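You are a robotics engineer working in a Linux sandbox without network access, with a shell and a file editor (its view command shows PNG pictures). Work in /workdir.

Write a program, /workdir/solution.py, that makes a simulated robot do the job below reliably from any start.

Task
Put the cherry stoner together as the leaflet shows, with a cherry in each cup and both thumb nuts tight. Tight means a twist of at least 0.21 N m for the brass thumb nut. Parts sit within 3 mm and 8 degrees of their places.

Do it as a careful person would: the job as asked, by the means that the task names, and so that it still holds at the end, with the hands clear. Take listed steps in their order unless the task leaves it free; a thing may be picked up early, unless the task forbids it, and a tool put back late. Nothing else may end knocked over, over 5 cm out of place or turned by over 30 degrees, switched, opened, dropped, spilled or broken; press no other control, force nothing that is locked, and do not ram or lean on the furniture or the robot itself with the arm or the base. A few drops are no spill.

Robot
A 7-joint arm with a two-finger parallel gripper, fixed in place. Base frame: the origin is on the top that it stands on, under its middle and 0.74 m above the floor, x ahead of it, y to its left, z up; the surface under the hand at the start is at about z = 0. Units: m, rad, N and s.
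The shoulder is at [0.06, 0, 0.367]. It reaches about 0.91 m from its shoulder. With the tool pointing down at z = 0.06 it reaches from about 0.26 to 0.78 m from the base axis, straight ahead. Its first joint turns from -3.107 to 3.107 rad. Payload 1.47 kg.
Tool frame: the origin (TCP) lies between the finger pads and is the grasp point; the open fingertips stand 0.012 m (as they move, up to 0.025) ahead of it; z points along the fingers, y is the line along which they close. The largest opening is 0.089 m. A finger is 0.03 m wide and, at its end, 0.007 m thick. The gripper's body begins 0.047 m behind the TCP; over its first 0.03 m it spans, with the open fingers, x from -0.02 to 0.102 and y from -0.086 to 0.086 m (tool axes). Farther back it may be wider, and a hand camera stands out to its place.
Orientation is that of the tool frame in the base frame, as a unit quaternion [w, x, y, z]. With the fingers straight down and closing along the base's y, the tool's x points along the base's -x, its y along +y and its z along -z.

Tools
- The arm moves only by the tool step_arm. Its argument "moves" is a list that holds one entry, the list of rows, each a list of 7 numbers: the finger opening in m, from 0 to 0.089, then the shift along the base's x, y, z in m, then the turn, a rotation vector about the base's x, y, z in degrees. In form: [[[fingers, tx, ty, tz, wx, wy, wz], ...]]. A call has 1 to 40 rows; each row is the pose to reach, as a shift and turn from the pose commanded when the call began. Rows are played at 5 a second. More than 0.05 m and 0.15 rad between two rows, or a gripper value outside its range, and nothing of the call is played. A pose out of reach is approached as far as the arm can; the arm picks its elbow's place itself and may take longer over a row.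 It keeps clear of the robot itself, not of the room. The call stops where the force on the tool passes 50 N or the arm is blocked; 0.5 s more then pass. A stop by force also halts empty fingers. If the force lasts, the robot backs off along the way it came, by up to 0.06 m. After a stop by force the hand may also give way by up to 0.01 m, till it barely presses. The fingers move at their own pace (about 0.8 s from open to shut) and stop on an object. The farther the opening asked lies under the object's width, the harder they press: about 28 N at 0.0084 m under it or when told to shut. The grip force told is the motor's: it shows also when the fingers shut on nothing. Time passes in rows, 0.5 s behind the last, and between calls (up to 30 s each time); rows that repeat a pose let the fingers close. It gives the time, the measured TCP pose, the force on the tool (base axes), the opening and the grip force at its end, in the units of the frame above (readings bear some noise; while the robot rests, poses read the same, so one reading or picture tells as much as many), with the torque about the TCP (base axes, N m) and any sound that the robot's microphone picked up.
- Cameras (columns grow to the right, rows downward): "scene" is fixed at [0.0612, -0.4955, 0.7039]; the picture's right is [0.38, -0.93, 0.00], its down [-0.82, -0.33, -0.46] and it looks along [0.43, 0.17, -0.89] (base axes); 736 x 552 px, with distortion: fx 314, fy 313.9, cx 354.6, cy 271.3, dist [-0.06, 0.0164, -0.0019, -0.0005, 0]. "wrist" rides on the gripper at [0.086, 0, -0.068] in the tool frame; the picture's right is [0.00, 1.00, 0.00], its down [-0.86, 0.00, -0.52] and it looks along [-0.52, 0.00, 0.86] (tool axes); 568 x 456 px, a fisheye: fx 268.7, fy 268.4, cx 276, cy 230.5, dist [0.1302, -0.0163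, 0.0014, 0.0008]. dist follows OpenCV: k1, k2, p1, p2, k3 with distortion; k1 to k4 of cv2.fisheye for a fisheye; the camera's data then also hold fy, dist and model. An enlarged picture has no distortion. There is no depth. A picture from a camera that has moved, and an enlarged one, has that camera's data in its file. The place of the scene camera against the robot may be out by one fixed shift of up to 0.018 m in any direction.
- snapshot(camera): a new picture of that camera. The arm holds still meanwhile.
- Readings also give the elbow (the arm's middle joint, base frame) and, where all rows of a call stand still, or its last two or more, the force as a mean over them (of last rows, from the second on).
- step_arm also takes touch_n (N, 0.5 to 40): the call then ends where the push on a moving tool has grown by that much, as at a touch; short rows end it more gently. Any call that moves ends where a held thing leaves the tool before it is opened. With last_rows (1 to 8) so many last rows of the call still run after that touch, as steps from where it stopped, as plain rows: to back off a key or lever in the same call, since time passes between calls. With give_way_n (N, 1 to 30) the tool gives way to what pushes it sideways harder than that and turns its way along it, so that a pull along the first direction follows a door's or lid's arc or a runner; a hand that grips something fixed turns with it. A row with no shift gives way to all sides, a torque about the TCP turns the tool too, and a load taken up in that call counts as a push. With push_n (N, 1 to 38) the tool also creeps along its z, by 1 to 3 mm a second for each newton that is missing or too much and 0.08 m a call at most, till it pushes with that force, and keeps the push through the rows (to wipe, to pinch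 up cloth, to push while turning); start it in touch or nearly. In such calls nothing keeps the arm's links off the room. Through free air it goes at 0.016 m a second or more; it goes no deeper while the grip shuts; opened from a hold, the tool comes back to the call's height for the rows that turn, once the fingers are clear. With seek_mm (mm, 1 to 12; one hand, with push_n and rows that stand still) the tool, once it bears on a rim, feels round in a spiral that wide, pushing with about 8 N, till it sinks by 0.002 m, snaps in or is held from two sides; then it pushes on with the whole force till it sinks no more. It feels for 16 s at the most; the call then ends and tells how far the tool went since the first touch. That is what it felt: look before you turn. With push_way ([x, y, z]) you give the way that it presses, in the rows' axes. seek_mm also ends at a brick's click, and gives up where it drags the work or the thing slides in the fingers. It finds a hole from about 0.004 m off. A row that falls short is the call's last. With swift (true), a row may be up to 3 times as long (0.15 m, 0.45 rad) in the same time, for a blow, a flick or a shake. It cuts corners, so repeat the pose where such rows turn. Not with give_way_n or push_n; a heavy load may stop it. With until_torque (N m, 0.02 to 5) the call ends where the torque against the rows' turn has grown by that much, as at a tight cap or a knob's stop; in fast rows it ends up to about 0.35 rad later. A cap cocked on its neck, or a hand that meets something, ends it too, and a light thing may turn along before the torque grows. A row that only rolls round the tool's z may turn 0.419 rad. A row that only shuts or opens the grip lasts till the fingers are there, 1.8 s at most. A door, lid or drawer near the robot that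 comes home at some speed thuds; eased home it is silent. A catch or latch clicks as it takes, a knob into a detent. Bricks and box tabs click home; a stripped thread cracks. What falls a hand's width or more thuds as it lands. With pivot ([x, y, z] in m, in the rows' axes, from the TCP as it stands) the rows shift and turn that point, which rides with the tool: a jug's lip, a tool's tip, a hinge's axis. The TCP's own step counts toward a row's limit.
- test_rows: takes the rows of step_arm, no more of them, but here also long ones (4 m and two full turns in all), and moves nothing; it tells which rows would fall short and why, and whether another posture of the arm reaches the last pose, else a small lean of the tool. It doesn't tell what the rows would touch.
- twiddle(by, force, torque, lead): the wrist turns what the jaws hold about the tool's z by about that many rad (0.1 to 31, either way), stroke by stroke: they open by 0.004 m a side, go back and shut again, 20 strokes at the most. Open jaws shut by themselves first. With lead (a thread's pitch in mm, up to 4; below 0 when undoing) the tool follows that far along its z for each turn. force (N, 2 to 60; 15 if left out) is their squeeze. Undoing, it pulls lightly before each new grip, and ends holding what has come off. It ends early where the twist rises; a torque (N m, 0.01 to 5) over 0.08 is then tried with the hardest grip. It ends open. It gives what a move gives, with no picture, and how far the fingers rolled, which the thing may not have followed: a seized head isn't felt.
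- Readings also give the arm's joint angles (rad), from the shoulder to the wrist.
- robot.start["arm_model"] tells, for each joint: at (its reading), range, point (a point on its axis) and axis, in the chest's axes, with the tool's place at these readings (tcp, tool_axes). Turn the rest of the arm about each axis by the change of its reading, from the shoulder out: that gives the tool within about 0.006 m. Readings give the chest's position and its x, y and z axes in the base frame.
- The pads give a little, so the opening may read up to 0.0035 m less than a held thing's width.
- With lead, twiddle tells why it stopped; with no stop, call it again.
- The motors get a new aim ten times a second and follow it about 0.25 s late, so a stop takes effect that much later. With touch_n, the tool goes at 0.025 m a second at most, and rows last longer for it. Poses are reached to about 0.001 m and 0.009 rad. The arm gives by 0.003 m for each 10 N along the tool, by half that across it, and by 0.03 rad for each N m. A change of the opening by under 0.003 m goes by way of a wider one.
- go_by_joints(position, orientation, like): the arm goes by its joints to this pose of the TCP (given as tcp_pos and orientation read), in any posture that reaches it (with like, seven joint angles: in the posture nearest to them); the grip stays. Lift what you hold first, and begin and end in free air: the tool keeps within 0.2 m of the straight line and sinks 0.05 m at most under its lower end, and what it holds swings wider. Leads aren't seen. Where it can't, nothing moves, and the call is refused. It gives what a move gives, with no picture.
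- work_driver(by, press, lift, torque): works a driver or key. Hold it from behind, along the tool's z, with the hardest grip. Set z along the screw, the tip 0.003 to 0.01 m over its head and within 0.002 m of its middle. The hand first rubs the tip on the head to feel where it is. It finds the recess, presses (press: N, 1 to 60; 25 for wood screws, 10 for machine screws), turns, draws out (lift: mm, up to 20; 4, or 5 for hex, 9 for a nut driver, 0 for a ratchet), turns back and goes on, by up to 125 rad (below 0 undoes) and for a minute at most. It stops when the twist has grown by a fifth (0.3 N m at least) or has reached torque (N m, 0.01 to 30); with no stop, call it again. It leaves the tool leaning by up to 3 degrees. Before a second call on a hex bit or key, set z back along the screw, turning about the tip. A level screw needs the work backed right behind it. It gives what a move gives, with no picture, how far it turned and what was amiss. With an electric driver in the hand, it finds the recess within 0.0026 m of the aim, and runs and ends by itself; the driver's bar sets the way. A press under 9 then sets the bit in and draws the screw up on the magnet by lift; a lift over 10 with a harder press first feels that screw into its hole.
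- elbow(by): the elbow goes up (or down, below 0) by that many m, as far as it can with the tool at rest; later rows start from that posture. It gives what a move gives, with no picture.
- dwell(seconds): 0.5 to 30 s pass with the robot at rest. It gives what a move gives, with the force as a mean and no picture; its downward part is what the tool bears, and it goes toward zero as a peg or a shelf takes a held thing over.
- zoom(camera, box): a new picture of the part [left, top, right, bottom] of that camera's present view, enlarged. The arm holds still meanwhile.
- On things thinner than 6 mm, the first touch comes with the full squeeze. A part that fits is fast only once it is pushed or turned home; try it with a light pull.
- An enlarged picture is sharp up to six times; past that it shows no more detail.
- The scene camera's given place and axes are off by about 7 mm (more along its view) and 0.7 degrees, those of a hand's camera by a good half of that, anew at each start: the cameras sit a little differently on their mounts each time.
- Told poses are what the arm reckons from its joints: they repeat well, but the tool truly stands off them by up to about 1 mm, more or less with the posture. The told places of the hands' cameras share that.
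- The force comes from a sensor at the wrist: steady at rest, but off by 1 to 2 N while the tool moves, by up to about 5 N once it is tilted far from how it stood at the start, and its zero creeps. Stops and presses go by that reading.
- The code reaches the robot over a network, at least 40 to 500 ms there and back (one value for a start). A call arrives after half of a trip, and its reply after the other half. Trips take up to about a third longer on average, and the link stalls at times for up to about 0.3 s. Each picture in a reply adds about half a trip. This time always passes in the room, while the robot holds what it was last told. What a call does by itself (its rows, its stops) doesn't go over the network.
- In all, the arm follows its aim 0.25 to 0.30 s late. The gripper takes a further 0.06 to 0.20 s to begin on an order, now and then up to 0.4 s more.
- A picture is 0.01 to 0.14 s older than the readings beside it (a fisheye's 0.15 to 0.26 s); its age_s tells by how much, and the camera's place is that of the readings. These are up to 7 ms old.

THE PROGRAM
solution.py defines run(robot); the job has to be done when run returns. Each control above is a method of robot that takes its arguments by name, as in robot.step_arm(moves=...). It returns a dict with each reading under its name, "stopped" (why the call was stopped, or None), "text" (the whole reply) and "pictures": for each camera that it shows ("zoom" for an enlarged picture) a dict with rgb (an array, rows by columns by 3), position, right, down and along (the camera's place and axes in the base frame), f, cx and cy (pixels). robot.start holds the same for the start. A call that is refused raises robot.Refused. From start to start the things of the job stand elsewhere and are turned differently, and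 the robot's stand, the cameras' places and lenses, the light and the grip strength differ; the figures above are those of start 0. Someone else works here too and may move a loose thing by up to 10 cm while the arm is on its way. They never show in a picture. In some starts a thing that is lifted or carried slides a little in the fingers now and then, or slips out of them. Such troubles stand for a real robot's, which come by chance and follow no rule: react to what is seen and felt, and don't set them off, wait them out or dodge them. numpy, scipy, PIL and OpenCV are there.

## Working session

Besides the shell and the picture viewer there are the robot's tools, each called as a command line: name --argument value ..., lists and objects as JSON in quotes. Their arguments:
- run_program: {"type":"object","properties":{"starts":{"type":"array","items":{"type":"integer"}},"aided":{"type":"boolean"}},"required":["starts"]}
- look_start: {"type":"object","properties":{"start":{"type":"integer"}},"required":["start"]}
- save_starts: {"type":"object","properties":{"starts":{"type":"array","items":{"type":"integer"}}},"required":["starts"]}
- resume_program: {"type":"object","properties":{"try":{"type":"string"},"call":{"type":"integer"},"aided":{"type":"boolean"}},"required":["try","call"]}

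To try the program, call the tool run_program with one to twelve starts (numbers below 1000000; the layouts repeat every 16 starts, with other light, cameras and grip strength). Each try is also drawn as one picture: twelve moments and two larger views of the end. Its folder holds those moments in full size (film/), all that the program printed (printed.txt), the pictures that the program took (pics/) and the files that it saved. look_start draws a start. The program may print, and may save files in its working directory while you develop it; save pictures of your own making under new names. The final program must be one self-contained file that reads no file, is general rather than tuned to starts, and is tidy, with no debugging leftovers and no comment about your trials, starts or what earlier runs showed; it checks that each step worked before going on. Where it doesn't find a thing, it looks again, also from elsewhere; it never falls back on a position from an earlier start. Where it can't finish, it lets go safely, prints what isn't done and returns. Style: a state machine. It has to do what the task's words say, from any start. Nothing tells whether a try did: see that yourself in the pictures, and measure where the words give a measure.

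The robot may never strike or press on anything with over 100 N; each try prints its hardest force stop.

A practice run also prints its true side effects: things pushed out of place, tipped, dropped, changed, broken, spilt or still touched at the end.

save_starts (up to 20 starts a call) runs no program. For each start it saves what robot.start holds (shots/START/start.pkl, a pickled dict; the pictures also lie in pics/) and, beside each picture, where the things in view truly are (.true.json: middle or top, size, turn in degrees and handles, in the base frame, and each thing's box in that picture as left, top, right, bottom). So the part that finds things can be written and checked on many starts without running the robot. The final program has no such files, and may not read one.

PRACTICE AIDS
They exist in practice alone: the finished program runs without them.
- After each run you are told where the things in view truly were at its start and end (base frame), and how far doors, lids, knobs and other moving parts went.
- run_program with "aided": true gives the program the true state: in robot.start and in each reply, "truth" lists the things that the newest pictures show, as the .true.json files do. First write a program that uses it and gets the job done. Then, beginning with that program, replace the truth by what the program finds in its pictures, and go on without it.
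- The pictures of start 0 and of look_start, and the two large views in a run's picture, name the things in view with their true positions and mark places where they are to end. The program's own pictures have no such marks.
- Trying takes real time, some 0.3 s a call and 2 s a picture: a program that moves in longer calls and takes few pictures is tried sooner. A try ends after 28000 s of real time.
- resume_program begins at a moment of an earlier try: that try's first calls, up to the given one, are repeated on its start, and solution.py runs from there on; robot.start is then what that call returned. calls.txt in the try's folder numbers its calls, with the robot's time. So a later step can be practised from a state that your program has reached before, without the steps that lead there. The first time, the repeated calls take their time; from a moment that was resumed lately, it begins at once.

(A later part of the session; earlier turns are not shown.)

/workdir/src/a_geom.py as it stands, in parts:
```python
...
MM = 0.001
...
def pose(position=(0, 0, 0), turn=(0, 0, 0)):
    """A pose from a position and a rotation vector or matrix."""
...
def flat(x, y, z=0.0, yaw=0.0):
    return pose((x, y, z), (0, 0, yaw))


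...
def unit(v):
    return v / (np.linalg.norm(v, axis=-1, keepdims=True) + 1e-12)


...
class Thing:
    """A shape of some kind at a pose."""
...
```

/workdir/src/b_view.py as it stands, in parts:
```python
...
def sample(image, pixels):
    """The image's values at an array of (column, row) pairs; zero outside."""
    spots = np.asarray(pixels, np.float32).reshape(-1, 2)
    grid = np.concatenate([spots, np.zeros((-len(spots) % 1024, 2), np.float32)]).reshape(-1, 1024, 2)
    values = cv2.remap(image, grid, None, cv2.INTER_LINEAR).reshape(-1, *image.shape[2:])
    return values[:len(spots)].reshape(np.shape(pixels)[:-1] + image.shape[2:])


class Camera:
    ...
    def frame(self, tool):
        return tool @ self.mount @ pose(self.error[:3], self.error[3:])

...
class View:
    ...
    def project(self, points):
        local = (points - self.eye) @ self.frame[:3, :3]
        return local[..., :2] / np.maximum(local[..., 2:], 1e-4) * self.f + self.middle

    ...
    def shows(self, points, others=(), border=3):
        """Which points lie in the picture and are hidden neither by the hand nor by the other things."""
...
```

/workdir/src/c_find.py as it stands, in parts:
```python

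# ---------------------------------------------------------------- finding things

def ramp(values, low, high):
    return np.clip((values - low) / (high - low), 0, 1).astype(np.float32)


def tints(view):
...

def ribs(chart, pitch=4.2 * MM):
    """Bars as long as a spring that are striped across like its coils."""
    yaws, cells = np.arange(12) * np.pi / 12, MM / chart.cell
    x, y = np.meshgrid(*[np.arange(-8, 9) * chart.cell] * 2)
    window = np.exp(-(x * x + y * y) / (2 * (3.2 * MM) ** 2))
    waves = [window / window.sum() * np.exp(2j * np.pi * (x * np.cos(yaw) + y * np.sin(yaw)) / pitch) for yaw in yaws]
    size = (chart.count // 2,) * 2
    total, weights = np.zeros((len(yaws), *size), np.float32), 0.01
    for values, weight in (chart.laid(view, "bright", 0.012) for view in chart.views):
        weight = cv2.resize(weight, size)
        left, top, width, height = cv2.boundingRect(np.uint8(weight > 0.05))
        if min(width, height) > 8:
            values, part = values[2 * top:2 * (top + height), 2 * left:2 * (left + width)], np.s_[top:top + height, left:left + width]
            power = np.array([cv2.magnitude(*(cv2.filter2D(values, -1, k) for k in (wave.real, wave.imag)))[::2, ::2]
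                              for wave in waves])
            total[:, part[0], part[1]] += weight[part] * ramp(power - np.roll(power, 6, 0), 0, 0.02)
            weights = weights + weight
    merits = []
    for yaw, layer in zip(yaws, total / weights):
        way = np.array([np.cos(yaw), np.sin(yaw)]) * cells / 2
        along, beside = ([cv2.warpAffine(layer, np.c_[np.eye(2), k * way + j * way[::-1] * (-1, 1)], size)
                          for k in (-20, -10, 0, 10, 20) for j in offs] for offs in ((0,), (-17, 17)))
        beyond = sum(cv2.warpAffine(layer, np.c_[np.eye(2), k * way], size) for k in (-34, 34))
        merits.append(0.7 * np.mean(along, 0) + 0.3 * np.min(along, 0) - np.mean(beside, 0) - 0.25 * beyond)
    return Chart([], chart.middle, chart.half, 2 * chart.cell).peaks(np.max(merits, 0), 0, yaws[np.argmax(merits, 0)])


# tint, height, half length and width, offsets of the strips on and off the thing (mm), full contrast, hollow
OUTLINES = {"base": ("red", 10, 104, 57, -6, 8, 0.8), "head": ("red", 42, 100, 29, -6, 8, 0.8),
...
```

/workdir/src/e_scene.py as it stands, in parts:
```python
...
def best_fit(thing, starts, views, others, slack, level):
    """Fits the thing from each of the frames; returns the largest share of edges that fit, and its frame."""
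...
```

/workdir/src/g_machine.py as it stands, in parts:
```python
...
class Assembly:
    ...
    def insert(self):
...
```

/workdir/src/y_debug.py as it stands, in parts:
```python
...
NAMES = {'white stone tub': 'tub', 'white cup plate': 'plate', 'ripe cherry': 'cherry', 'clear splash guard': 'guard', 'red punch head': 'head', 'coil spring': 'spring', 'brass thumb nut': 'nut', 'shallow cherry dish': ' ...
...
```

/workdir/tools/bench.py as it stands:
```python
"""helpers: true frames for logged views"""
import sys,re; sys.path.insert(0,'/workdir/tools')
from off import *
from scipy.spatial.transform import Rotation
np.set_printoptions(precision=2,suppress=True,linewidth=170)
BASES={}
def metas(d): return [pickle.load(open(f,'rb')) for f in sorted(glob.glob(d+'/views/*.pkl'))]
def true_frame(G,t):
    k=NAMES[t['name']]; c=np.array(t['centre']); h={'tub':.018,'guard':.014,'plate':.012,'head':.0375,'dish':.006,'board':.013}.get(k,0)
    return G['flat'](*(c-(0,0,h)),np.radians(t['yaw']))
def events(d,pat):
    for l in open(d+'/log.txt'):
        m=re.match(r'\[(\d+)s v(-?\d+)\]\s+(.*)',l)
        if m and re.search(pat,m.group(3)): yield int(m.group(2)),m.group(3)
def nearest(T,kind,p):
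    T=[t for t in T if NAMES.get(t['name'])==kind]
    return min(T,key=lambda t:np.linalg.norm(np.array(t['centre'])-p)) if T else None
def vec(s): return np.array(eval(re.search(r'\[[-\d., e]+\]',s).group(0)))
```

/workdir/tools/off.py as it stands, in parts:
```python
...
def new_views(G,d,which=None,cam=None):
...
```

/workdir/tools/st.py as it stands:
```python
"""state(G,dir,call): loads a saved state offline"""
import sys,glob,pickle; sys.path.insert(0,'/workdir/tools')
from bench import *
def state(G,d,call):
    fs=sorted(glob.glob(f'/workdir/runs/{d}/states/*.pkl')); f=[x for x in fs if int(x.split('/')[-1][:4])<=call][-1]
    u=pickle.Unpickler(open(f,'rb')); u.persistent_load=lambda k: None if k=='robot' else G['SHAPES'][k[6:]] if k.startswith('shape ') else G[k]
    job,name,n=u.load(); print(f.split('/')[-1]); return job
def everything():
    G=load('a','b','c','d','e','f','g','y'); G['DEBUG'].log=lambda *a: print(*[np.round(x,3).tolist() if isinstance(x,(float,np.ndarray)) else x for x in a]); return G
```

```bash
cd /workdir && python - <<'EOF'
import re
p='src/c_find.py'; s=open(p).read()
s=s.replace('''def ribs(chart, pitch=4.2 * MM):''','''def ribs(chart):''').replace('''+ y * np.sin(yaw)) / pitch) for yaw in yaws]''','''+ y * np.sin(yaw)) / COIL_PITCH)
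             for yaw in yaws]''')
s=s.replace('''# ---------------------------------------------------------------- finding things

''','''# ---------------------------------------------------------------- finding things

COIL_PITCH = 4.2 * MM


''')
s=s.replace('''# tint, height, half length''','''def on_coils(frame, views, others):
    """A spring's frame moved along its axis to where the stripes of its coils are, and the share that is striped."""
    along, shifts = np.arange(-150, 151) * COIL_PITCH / 12, np.arange(-16, 17) * MM
    merit, seen, axis = 0, 1, frame[:3, 2]
    for view in views:
        ray = unit(view.eye - frame[:3, 3])
        points = frame[:3, 3] + along[:, None, None] * axis + np.array([[-4], [0], [4]]) * MM * unit(np.cross(axis, ray))
        light = sample(view.image, view.project(points)).mean(2)
        ripple = np.abs(light - ndimage.uniform_filter1d(light, 12, 0)).mean(1)
        half = 24.5 * MM + 6 * MM * abs(axis @ ray) / np.linalg.norm(np.cross(axis, ray))
        inside = (np.abs(along - shifts[:, None]) < half) * view.shows(points[:, 1] + 9 * MM * ray, others)
        merit = merit + inside @ (ramp(ndimage.uniform_filter1d(ripple, 6), 0.03, 0.13) - 0.5)
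        seen = seen + inside.sum(1)
    best = np.argmax(merit - 20 * np.abs(shifts))
    return frame @ pose((0, 0, shifts[best])), 0.5 + merit[best] / seen[best]


# tint, height, half length''')
open(p,'w').write(s)
EOF
cat > /tmp/a.py <<'EOF'
import sys; sys.path.insert(0,'/workdir/tools')
from st import *
G=everything(); globals().update({k:v for k,v in G.items() if not k.startswith('__')})
rng=np.random.default_rng(0)
for d,step in (('021_start49',7),('021_start48',6),('021_start51',1),('021_start56',1),('021_start62',1)):
    E=list(events('runs/'+d,r'^fit spring'))[::step][:12]; out=[]
    for n,l in E:
        cam,V,T=new_views(G,'runs/'+d,[n-1,n]); p=vec(l[l.index(']')+1:]); t=nearest(T,'spring',p)
        O=[Thing(NAMES[o['name']],true_frame(G,o)) for o in T if NAMES.get(o['name']) in('head','board')]
        if np.linalg.norm(np.array(t['centre'])-p)>.03: fr=flat(*p); tag='ph'
        elif t['tilt']==90:
            c=np.array(t['centre']); c[2]=.0075
            fr=max([(best_fit(Thing('spring',np.eye(4)),[flat(*c,a)@pose(turn=(0,np.pi/2,0))],V,O,MM,True)) for a in np.radians(t['yaw'])+np.array([0,np.pi/2])],key=lambda f:f[0])[1]; fr[:3,3]=c; tag='ly'
        else: fr=flat(*t['centre']); tag=f"st{t['tilt']}"
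        f,s=on_coils(fr@pose((0,0,rng.uniform(-.01,.01))),V,O); out.append(f"{tag} {(f-fr)[:3,3]@fr[:3,2]*1e3:.1f}/{s:.2f}")
    print(d,' | '.join(out))
EOF
python /tmp/a.py
```

```text
021_start49 ly 0.7/1.00 | ly 0.4/1.00 | ly -0.2/1.00 | ly -0.7/1.00 | ly 0.3/1.00 | ly -0.7/1.00 | ly -0.9/1.00 | ly -0.4/1.00 | ly 0.9/1.00 | ly -0.3/1.00 | ly 0.3/1.00 | ly 0.1/1.00
021_start48 st0 23.1/0.23 | ly -0.3/1.00 | ly 3.6/1.00 | ly 0.5/1.00 | ly 1.3/1.00 | ly 0.8/1.00
021_start51 ly 1.0/1.00 | ly 0.5/1.00 | st0 6.6/0.19 | st32 -23.5/0.13 | ph 19.4/0.00 | ph 18.9/0.01 | ph 18.3/0.00 | ph 13.7/0.00 | ph 25.9/0.01 | ph 25.6/0.01 | ph 19.7/0.00 | ph 19.0/0.01
021_start56 st0 19.8/0.23 | st0 13.8/0.20
021_start62 st0 8.7/0.27 | st0 20.4/0.23 | st0 16.5/0.18 | st0 12.2/0.19
```

```bash
cd /workdir && wc -l src/* && cat src/a_geom.py src/b_view.py
```

```text
  335 src/a_geom.py
  202 src/b_view.py
  178 src/c_find.py
  178 src/d_arm.py
  243 src/e_scene.py
  192 src/f_plan.py
  419 src/g_machine.py
   49 src/y_debug.py
 1796 total
"""Assembles the six-cherry stoner as its leaflet shows.

The hand camera finds every part by colour and then by fitting the part's edges. Grips and paths are chosen
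with a box model of the hand. A state machine takes the parts through the leaflet's steps and checks each one.
Lengths are in metres unless a name or a table says millimetres; poses are 4 x 4 matrices in the base frame.
"""
import contextlib
import functools
import itertools

import cv2
import numpy as np
from scipy import ndimage
from scipy.spatial import cKDTree
from scipy.spatial.transform import Rotation
import pickle, time, os, sys  #D

MM = 0.001
UP = np.array([0.0, 0.0, 1.0])
SHOULDER = np.array([0.06, 0.0, 0.367])


# ---------------------------------------------------------------- poses

def pose(position=(0, 0, 0), turn=(0, 0, 0)):
    """A pose from a position and a rotation vector or matrix."""
    turn = np.asarray(turn, float)
    out = np.eye(4)
    out[:3, :3] = (Rotation.from_matrix(turn) if turn.ndim == 2 else Rotation.from_rotvec(turn)).as_matrix()
    out[:3, 3] = position
    return out


def flat(x, y, z=0.0, yaw=0.0):
    return pose((x, y, z), (0, 0, yaw))


def raised(frame, height):
    return flat(0, 0, height) @ frame


def inverse(frame):
    out = np.eye(4)
    out[:3, :3] = frame[:3, :3].T
    out[:3, 3] = -frame[:3, 3] @ frame[:3, :3]
    return out


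def apply(frame, points):
    return np.asarray(points, float) @ frame[:3, :3].T + frame[:3, 3]


def turn_of(matrix):
    return Rotation.from_matrix(matrix[:3, :3]).as_rotvec()


def yaw_of(frame):
    return float(np.arctan2(frame[1, 0], frame[0, 0]))


def lean_of(frame):
    return float(np.arccos(np.clip(frame[2, 2], -1, 1)))


def distance(a, b):
    return float(np.linalg.norm(a[:3, 3] - b[:3, 3]))


def unit(v):
    return v / (np.linalg.norm(v, axis=-1, keepdims=True) + 1e-12)


def wrap(angle):
    return (angle + np.pi) % (2 * np.pi) - np.pi


def turn_between(a, b):
    """The smallest rotation vector that takes direction a to direction b."""
    return unit(np.cross(a, b)) * np.arctan2(np.linalg.norm(np.cross(a, b)), a @ b)


# ---------------------------------------------------------------- shapes

class Shape:
    """A rigid thing made of boxes and upright cylinders, with the edges that a camera sees of it. Built in mm."""

    def __init__(self):
        self.boxes, self.cylinders, self.rods, self.balls = [], [], [], []
        self.edges = np.zeros((0, 4, 3))
        self.cloud = np.zeros((0, 3))

    def _edge(self, points, tangent, face_a=UP, face_b=-UP):
        """Edge samples; one counts where just one of its two faces is turned to the camera."""
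        rows = np.broadcast_arrays(np.asarray(points) * MM, tangent, face_a, face_b)
        self.edges = np.concatenate([self.edges, np.stack(rows, 1)])

    def box(self, xs, ys, zs, seen=True, trim=2.0, grain=5.0):
        span = np.sort(np.array([xs, ys, zs], float), 1)
        self.boxes.append(span.T * MM)
        axes = [np.linspace(a, b, int(np.ceil((b - a) / grain)) + 1) for a, b in span]
        grid = np.stack(np.meshgrid(*axes), -1).reshape(-1, 3)
        skin = np.any((grid[:, :2] == span[:2, 0]) | (grid[:, :2] == span[:2, 1]), 1) | (grid[:, 2] == span[2, 1])
        self.cloud = np.vstack([self.cloud, grid[skin] * MM])
        for along, (i, j) in ((0, (1, 2)), (1, (0, 2)), (2, (0, 1))):
            a, b = span[along] + (trim, -trim)
            if not seen or b - a < 6:
                continue
            for side_i, side_j in itertools.product((0, 1), repeat=2):
                points = np.zeros((int(np.clip((b - a) / 6, 3, 24)), 3))
                points[:, along] = np.linspace(a, b, len(points))
                points[:, i], points[:, j] = span[i, side_i], span[j, side_j]
                eye = np.eye(3)
                self._edge(points, eye[along], eye[i] * (2 * side_i - 1), eye[j] * (2 * side_j - 1))
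        return self

    def lip(self, start, end):
        """A straight edge that shows from all sides."""
        self._edge(np.linspace(start, end, 20), unit(np.subtract(end, start)))
        return self

    def circle(self, x, y, z, radius, count=16, rim=0):
        """A level circle; with rim (1 on top, -1 below) it counts only as a cylinder's outline."""
        angle = np.arange(count) * 2 * np.pi / count
        out = np.c_[np.cos(angle), np.sin(angle), 0 * angle]
        faces = (out, rim * UP) if rim else ()
        self._edge((x, y, z) + radius * out, np.cross(UP, out), *faces)
        return self

    def cylinder(self, x, y, radius, z0, z1, seen=True):
        self.cylinders.append(np.array([x, y, radius, z0, z1]) * MM)
        if seen:
            self.rods.append(self.cylinders[-1])
        angle = np.linspace(0, 2 * np.pi, int(max(8, radius * 1.6)), endpoint=False)
        rings = [(radius, z) for z in np.linspace(z0, z1, int(np.ceil((z1 - z0) / 4)) + 1)] + [(radius / 2, z1)]
        points = [np.c_[x + r * np.cos(angle), y + r * np.sin(angle), z + 0 * angle] for r, z in rings]
        self.cloud = np.vstack([self.cloud, np.vstack(points) * MM])
        return self

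    def ball(self, radius):
        self.balls.append(radius * MM)
        k = np.arange(120) + 0.5
        z = 1 - k / 60
        self.cloud = np.c_[np.sqrt(1 - z * z) * np.cos(2.4 * k), np.sqrt(1 - z * z) * np.sin(2.4 * k), z] * radius * MM
        return self

    def outline(self, eye):
        """Points and tangents of the edges that a camera at eye (own frame) sees."""
        points, tangents, face_a, face_b = self.edges.transpose(1, 0, 2)
        keep = np.sum(face_a * (eye - points), 1) * np.sum(face_b * (eye - points), 1) < 0
        points, tangents = [points[keep]], [tangents[keep]]
        for x, y, radius, z0, z1 in self.rods:
            reach = np.hypot(eye[0] - x, eye[1] - y)
            if reach > 2 * radius:
                z = np.linspace(z0, z1, int(np.clip((z1 - z0) / (3 * MM), 4, 14)) + 2)[1:-1]
                for side in (-1, 1):
                    angle = np.arctan2(eye[1] - y, eye[0] - x) + side * np.arccos(radius / reach)
                    points.append(np.c_[0 * z + x + radius * np.cos(angle), 0 * z + y + radius * np.sin(angle), z])
                    tangents.append(np.tile(UP, (len(z), 1)))
        for radius in self.balls:
            a = unit(np.cross(eye, (0.3, 1.0, 0.0)))
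            angle = np.arange(32)[:, None] * np.pi / 16
            out = a * np.cos(angle) + np.cross(unit(eye), a) * np.sin(angle)
            points.append(radius * out)
            tangents.append(np.cross(unit(eye), out))
        points, tangents = np.vstack(points), np.vstack(tangents)
        clear = ~self.hides(eye, points, -0.2 * MM)
        return points[clear], tangents[clear]

    def hides(self, eye, points, margin=0.0):
        """Which points the solids, grown by margin, hide from eye (own frame)."""
        ray = eye - points + 1e-12
        hidden = np.zeros(len(points), bool)
        for low, high in self.boxes:
            a, b = (low - margin - points) / ray, (high + margin - points) / ray
            hidden |= np.maximum(np.minimum(a, b).max(1), 0) < np.minimum(np.maximum(a, b).min(1), 1)
        for x, y, radius, z0, z1 in self.cylinders:
            off = points[:, :2] - (x, y)
            a, b = np.sum(ray[:, :2] ** 2, 1), np.sum(off * ray[:, :2], 1)
            root = np.sqrt(np.maximum(b * b - a * (np.sum(off ** 2, 1) - (radius + margin) ** 2), 0))
            ends = (np.array([[z0 - margin], [z1 + margin]]) - points[:, 2]) / ray[:, 2]
            enter = np.maximum(np.maximum((-b - root) / a, ends.min(0)), 0)
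            hidden |= enter < np.minimum(np.minimum((-b + root) / a, ends.max(0)), 1)
        for radius in self.balls:
            share = np.clip(-np.sum(points * ray, 1) / np.sum(ray * ray, 1), 0, 1)
            hidden |= np.linalg.norm(points + share[:, None] * ray, axis=1) < radius + margin
        return hidden

    def gap_to(self, points, most=0.02):
        """The least distance, up to most, from the solids to any of the points (own frame); below zero inside."""
        points = points[np.all((points > self.bounds[0] - most) & (points < self.bounds[1] + most), 1)]
        if not len(points):
            return most
        offs = [np.linalg.norm(points, axis=1, keepdims=True) - radius for radius in self.balls]
        if self.boxes:
            low, high = np.transpose(self.boxes, (1, 0, 2))
            offs.append(np.abs(points[:, None] - (low + high) / 2) - (high - low) / 2)
        for x, y, radius, z0, z1 in self.cylinders:
            offs.append(np.c_[np.hypot(points[:, 0] - x, points[:, 1] - y) - radius,
                              np.abs(points[:, 2] - (z0 + z1) / 2) - (z1 - z0) / 2])
        gaps = [np.sqrt(np.sum(np.maximum(o, 0) ** 2, -1)) + np.minimum(o.max(-1), 0) for o in offs]
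        return min(most, *(float(gap.min()) for gap in gaps))

    def bounds(self):
        return np.array([self.cloud.min(0), self.cloud.max(0)])


POST_X, POST_TOP = 88.0, 143.0
CUPS = [(x, y) for x in (-38.0, 0.0, 38.0) for y in (-20.0, 20.0)]
SIDES = (-1, 1)


def add_pocket(shape, z0, z1, seen):
    for side in SIDES:
        shape.box((65 * side, 68 * side), (-48, 48), (z0, z1), seen=False)
        for other in SIDES:
            shape.box((30.5 * side, 68 * side), (45 * other, 48 * other), (z0, z1), seen=seen)


def base_shape():
    shape = Shape().box((-104, 104), (-57, 57), (0, 10))
    add_pocket(shape, 10, 17.5, False)
    for side in SIDES:
        shape.box((104 * side, 126.6 * side), (-11.7, 11.7), (0, 3.7))
        shape.cylinder(POST_X * side, 0, 3.95, 10, POST_TOP - 4).circle(POST_X * side, 0, POST_TOP, 3, 32)
        shape.cylinder(POST_X * side, 0, 3, POST_TOP - 4, POST_TOP, seen=False)
    return shape


def plate_shape():
    shape = Shape().box((-100, 100), (-49, 49), (0, 6))
    add_pocket(shape, 6, 12, True)
    for side in SIDES:
        shape.cylinder(POST_X * side, 0, 9, 6, 24, seen=False)
        shape.circle(POST_X * side, 0, 24, 9, 20, 1).circle(POST_X * side, 0, 24, 4.5, 24)
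    for x, y in CUPS:
        shape.cylinder(x, y, 13.5, 6, 12.4, seen=False)
    return shape


def head_shape():
    shape = Shape().box((-100, 100), (-29, 29), (36.5, 43.6)).cylinder(0, 0, 21, 52, 73, seen=False)
    for side in SIDES:
        shape.circle(POST_X * side, 0, 43.6, 4.75, 20)
    for x, y in CUPS:
        shape.cylinder(x, y, 3, 0, 36.5, seen=False)
    return shape


def walled_shape(height, trim):
    shape = Shape()
    for side in SIDES:
        shape.box((-64, 64), (41.4 * side, 44 * side), (0, height), trim=trim)
        shape.box((61.4 * side, 64 * side), (-44, 44), (0, height), trim=trim)
    return shape


def nut_shape():
    shape = Shape().cylinder(0, 0, 14.9, -2.5, 7.5).cylinder(0, 0, 8, -7.5, -2.5, seen=False)
    return shape.circle(0, 0, 7.5, 14.9, 40).circle(0, 0, -2.5, 14.9, 40, -1).circle(0, 0, 7.5, 4.25, 20)


def spring_shape():
    return Shape().cylinder(0, 0, 7.55, -24.7, 24.7).circle(0, 0, 24.3, 7.55, 24, 1).circle(0, 0, -24.3, 7.55, 24, -1)


def dish_shape():
    shape = Shape().box((-80, 80), (-55, 55), (0, 4), seen=False)
    for side in SIDES:
        shape.box((-78, 78), (52.5 * side, 57.8 * side), (4, 12), seen=False).lip((-66, 58 * side, 12), (66, 58 * side, 12))
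        shape.box((77.5 * side, 82.8 * side), (-53, 53), (4, 12), seen=False).lip((83 * side, -41, 12), (83 * side, 41, 12))
    return shape


SHAPES = {
    "base": base_shape(), "plate": plate_shape(), "head": head_shape(), "dish": dish_shape(),
    "tub": walled_shape(36, 8).box((-63, 63), (-43, 43), (0, 2), seen=False), "guard": walled_shape(28, 4),
    "nut": nut_shape(), "spring": spring_shape(), "cherry": Shape().ball(11.4),
    "board": Shape().box((-50, 50), (-50, 50), (0, 12)),
    "stand": Shape().box((-60, 141), (-136, 210), (64, 100), seen=False, grain=8),
}


def tip_ahead(opening):
    """How far the fingertips stand ahead of the TCP."""
    return float(np.interp(opening / MM, (5, 16, 30, 45, 67, 89), (24.7, 25.1, 24.7, 23.1, 19.3, 12))) * MM


@functools.lru_cache(None)
def _hand(opening_mm, camera):
    half, tip = opening_mm / 2, tip_ahead(opening_mm * MM) / MM
    elbow_y, elbow_z = (np.interp(opening_mm, (0, 45, 89), column) for column in ((53, 73, 87), (-45, -54, -72)))
    boxes = [((-31, 31), (-53, 53), (-90, -47)), ((-38, 38), (-53, 53), (-160, -90)),
             ((-45, 45), (-45, 45), (-260, -160)), ((-58, -34), (-17, 17), (-124, -84))]
    if camera:
        boxes += [((74, 112), (-14, 14), (-101, -66)), ((37, 85), (-8, 8), (-130, -88))]
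    for side in SIDES:
        boxes += [((-15.5, 15.5), (side * half, side * (half + 7)), (tip - 42, tip)),
                  ((-8, 8), (side * half, side * (half + 14)), (tip - 42, tip - 9)),
                  ((-15, 15), (side * (half - 1), side * (half + 17)), (tip - 58, tip - 40))]
        ys, zs = np.linspace(half + 17, elbow_y, 4), np.linspace(tip - 42, elbow_z + 6, 4)
        boxes += [((-15, 15), (side * ys[i], side * ys[i + 1]), (elbow_z - 25, zs[i])) for i in range(3)]
    shape = Shape()
    for spans in boxes:
        shape.box(*spans, seen=False, grain=1000)
    shape.cloud = np.array([corner for box in shape.boxes for corner in itertools.product(*box.T)])
    return shape


def hand_shape(opening, camera=True):
    """The hand as boxes in the tool frame; its cloud holds their corners."""
    return _hand(int(round(opening / MM)), camera)


class Thing:
    """A shape of some kind at a pose."""

    def __init__(self, kind, frame, shape=None):
        self.kind, self.frame, self.shape = kind, frame, shape or SHAPES[kind]
        self.setbacks, self.times_set_aside, self.tight = 0, 0, False

    @property
    def position(self):
        return self.frame[:3, 3]

    @property
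    def cloud(self):
        return apply(self.frame, self.shape.cloud)

    def hides(self, eye, points, margin):
        back = inverse(self.frame)
        return self.shape.hides(apply(back, eye), apply(back, points), margin)

    def gap_to(self, points, most=0.02):
        return self.shape.gap_to(apply(inverse(self.frame), points), most)


# ---------------------------------------------------------------- pictures and edge fitting

def picture_axes(picture):
    return np.transpose([picture["right"], picture["down"], picture["along"]])


def sample(image, pixels):
    """The image's values at an array of (column, row) pairs; zero outside."""
    spots = np.asarray(pixels, np.float32).reshape(-1, 2)
    grid = np.concatenate([spots, np.zeros((-len(spots) % 1024, 2), np.float32)]).reshape(-1, 1024, 2)
    values = cv2.remap(image, grid, None, cv2.INTER_LINEAR).reshape(-1, *image.shape[2:])
    return values[:len(spots)].reshape(np.shape(pixels)[:-1] + image.shape[2:])


class Camera:
    """The hand camera: its mount on the tool, its lens, and the error of the mount that calibration finds."""

    PLACE = (0.086, 0.0, -0.068)
    ERROR_SPREAD = np.array([4, 4, 5, 8, 8, 8]) * MM

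    def __init__(self, start):
        self.lens = start["pictures"]["wrist"]
        self.mount = pose(self.PLACE, np.array(start["arm_model"]["tool_axes"]) @ picture_axes(self.lens))
        self.error = np.zeros(6)
        self.table_colour = np.zeros(3)

    def frame(self, tool):
        return tool @ self.mount @ pose(self.error[:3], self.error[3:])

    def fisheye(self, points):
        """Pixels in the full picture of points in the camera's frame."""
        radius = np.hypot(points[:, 0], points[:, 1]) + 1e-12
        angle = np.arctan2(radius, points[:, 2])
        bent = angle * (1 + sum(k * angle ** (2 * i + 2) for i, k in enumerate(self.lens["dist"])))
        return (bent / radius)[:, None] * points[:, :2] * self.lens["f"] + (self.lens["cx"], self.lens["cy"])


class View:
    """One enlarged picture of the hand camera."""

    def __init__(self, picture, camera, tcp, opening):
        self.camera, self.hand = camera, hand_shape(opening, camera=False)
        self.tool = pose(tcp, picture_axes(picture) @ camera.mount[:3, :3].T)
        self.f, self.middle = picture["f"], np.array([picture["cx"], picture["cy"]])
        self.rgb = picture["rgb"]  #D
        self.image = np.log(cv2.GaussianBlur(np.float32(picture["rgb"]), (0, 0), 0.9) + 8)
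        self.size = np.array(self.image.shape[1::-1])
        self.tints, self._fields = None, {}
        self.refresh()

    def refresh(self):
        """Takes over the camera's newest calibration."""
        self.frame = self.camera.frame(self.tool)
        self.eye = self.frame[:3, 3]

    def project(self, points):
        local = (points - self.eye) @ self.frame[:3, :3]
        return local[..., :2] / np.maximum(local[..., 2:], 1e-4) * self.f + self.middle

    def rays(self, pixels):
        return np.c_[(pixels - self.middle) / self.f, np.ones(len(pixels))] @ self.frame[:3, :3].T

    def homography(self, plane):
        """Takes (u, v, 1) to pixels, for the plane whose points are plane @ (u, v, 1)."""
        lens = np.array([[self.f, 0, self.middle[0]], [0, self.f, self.middle[1]], [0, 0, 1]])
        return lens @ self.frame[:3, :3].T @ (plane - np.outer(self.eye, (0, 0, 1)))

    def span(self, length, z):
        """About how many pixels a length at height z covers; odd."""
        return int(length * self.f / max(self.eye[2] - z, 0.05) / 2) * 2 + 1

    def weight(self):
        """For each pixel, how steeply it looks down; zero where the hand is in the way."""
        pixels = (np.stack(np.meshgrid(np.arange(71), np.arange(71)), -1).reshape(-1, 2) + 0.5) * self.size / 71
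        rays, back = unit(self.rays(pixels)), inverse(self.tool)
        clear = ~self.hand.hides(apply(back, self.eye), apply(back, self.eye + 0.3 * rays), 3 * MM)
        weight = np.float32(clear * np.maximum(-rays[:, 2], 0) ** 6).reshape(71, 71)
        return cv2.resize(weight, tuple(self.size))

    def shows(self, points, others=(), border=3):
        """Which points lie in the picture and are hidden neither by the hand nor by the other things."""
        pixels, back = self.project(points), inverse(self.tool)
        shown = np.all((pixels > border) & (pixels < self.size - 1 - border), 1)
        shown[shown] = ~self.hand.hides(apply(back, self.eye), apply(back, points[shown]), MM)
        for other in others:
            shown[shown] = ~other.hides(self.eye, points[shown], 0.5 * MM)
        return shown

    def outline(self, thing, others=()):
        """The thing's visible edge samples (own frame), with their unit normals in the picture."""
        points, tangents = thing.shape.outline(apply(inverse(thing.frame), self.eye))
        shown = self.shows(apply(thing.frame, points), others)
        points, tangents = points[shown], tangents[shown]
        along = unit(self.project(apply(thing.frame, points + 1e-4 * tangents)) - self.project(apply(thing.frame, points)))
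        return points, along[:, ::-1] * (-1, 1)

    def edge_field(self, blur):
        """Edge strength, saturated, as the cosine and sine of twice the edge's direction."""
        if blur not in self._fields:
            dx, dy = (cv2.Sobel(self.image, cv2.CV_32F, *order, scale=1 / 8) for order in ((1, 0), (0, 1)))
            field = np.dstack([np.sum(dx * dx - dy * dy, 2), np.sum(2 * dx * dy, 2)])
            field /= np.sum(dx * dx + dy * dy, 2, keepdims=True) + 0.06 ** 2
            self._fields[blur] = cv2.GaussianBlur(field, (0, 0), blur)
        return self._fields[blur]

    def nearest_edges(self, pixels, normals, reach):
        """Along each normal, the offset of the likeliest edge within reach pixels, and its weight."""
        steps = np.arange(-reach - 1.5, reach + 1.6, 0.5)
        line = pixels[:, None] + steps[:, None] * normals[:, None]
        sideways = (normals[:, ::-1] * (1, -1))[:, None]
        profile = sum(sample(self.image, line + k * sideways) for k in (-1.5, 0, 1.5)) / 3
        slope = np.linalg.norm(profile[:, 2:] - profile[:, :-2], axis=2)
        before, peak, after, steps = slope[:, :-2], slope[:, 1:-1], slope[:, 2:], steps[2:-2]
        inside = np.all((line > 0) & (line < self.size - 1), 2)
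        usable = (peak >= after) & (peak > before) & inside[:, :-4] & inside[:, 4:]
        merit = np.sqrt(peak) * usable * np.exp(-(steps / reach) ** 2)
        best = np.arange(len(pixels)), merit.argmax(1)
        bend = np.minimum(before[best] - 2 * peak[best] + after[best], -1e-6)
        offset = steps[best[1]] + np.clip(0.25 * (before[best] - after[best]) / bend, -0.25, 0.25)
        return offset, np.clip((peak[best] - 0.015) / 0.06, 0, 1) * usable[best]


def nudged(frame, change, axes=np.eye(3)):
    """The frame shifted and turned about its own origin by six numbers that are given in axes."""
    return pose(frame[:3, 3] + axes @ change[:3], Rotation.from_rotvec(axes @ change[3:]).as_matrix() @ frame[:3, :3])


def search_edges(thing, views, spread, others=(), axes=np.eye(3), rounds=5, count=240):
    """Moves the thing to where its outline meets most edges, by a random search that narrows round by round."""
    random, spread = np.random.default_rng(0), np.array(spread, float)
    size = np.linalg.norm(thing.shape.bounds[1] - thing.shape.bounds[0]) / 2
    for _ in range(rounds):
        changes = random.normal(size=(count, 6)) * spread
        changes[0] = 0
        turns = Rotation.from_rotvec(changes[:, 3:] @ axes.T).as_matrix() @ thing.frame[:3, :3]
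        merit = np.zeros(count)
        for view in views:
            points, normals = view.outline(thing, others)
            if len(points):
                moved = points @ turns.transpose(0, 2, 1) + (thing.position + changes[:, :3] @ axes.T)[:, None]
                scatter = max(spread[:3].max(), spread[3:].max() * size / 2)
                blur = int(np.clip(0.3 * scatter * view.f / np.linalg.norm(view.eye - thing.position), 1, 12))
                doubled = np.c_[normals[:, 0] ** 2 - normals[:, 1] ** 2, 2 * normals[:, 0] * normals[:, 1]]
                merit += np.sum(sample(view.edge_field(blur), view.project(moved)) * doubled, (1, 2))
        thing.frame = nudged(thing.frame, changes[merit.argmax()], axes)
        spread *= 0.6


def fit_edges(thing, views, spread, others=(), axes=np.eye(3), reaches=(5, 3, 2, 2), calibrate=False):
    """Refines the thing's pose, and if asked the camera's errors, on its edges; returns the share that fits."""
    camera, moved, share = views[0].camera, np.zeros(6), 0.0
    stiffness = 1 / np.maximum(np.r_[spread, camera.ERROR_SPREAD], 1e-6) ** 2
    free = 12 if calibrate else 6
    for reach in reaches:
        rows, offsets, weights = [], [], []
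        for view in views:
            points, normals = view.outline(thing, others)
            if not len(points):
                continue
            points = apply(thing.frame, points)
            pixels, turn = view.project(points), view.frame[:3, :3]
            offset, weight = view.nearest_edges(pixels, normals, reach)
            depth = (points - view.eye) @ turn[:, 2]
            pull = np.c_[normals * view.f, -np.sum(normals * (pixels - view.middle), 1)] / depth[:, None] @ turn.T
            rows.append(np.c_[pull @ axes, np.cross(points - thing.position, pull) @ axes, -pull @ turn,
                              -np.cross(points - view.eye, pull) @ turn])
            offsets.append(offset)
            weights.append(weight)
        if sum(map(len, rows)) < 8:
            return 0.0
        rows, offsets, weights = np.vstack(rows)[:, :free], np.concatenate(offsets), np.concatenate(weights)
        held, step = np.r_[moved, camera.error][:free], np.zeros(free)
        for width in (reach, reach / 2, reach / 3, reach / 3):
            trust = 0.3 * weights / (1 + ((offsets - rows @ step) / width) ** 2) ** 2
            step = np.linalg.solve(rows.T * trust @ rows + np.diag(stiffness[:free]),
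                                   rows.T @ (trust * offsets) - stiffness[:free] * held)
        share = float(np.mean(weights * (np.abs(offsets - rows @ step) < 0.6 * reach)))
        thing.frame, moved = nudged(thing.frame, step[:6], axes), moved + step[:6]
        if calibrate:
            camera.error = camera.error + step[6:]
            for view in views:
                view.refresh()
    return share


class Tracing:
    """The edges of a held thing just as one picture shows them; it stands in for the shape in later pictures."""

    def __init__(self, thing, view):
        points, normals = view.outline(thing)
        points, back = apply(thing.frame, points), inverse(thing.frame)
        pixels, ranges = view.project(points), np.linalg.norm(points - view.eye, axis=1, keepdims=True)
        offsets, weights = view.nearest_edges(pixels, normals, 4)
        points = view.eye + unit(view.rays(pixels + offsets[:, None] * normals)) * ranges
        tangents = (normals[:, ::-1] * (1, -1)) @ (back @ view.frame)[:3, :2].T
        self.edges, self.bounds = (apply(back, points)[weights > 0.6], tangents[weights > 0.6]), thing.shape.bounds

    def outline(self, _eye):
        return self.edges
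```

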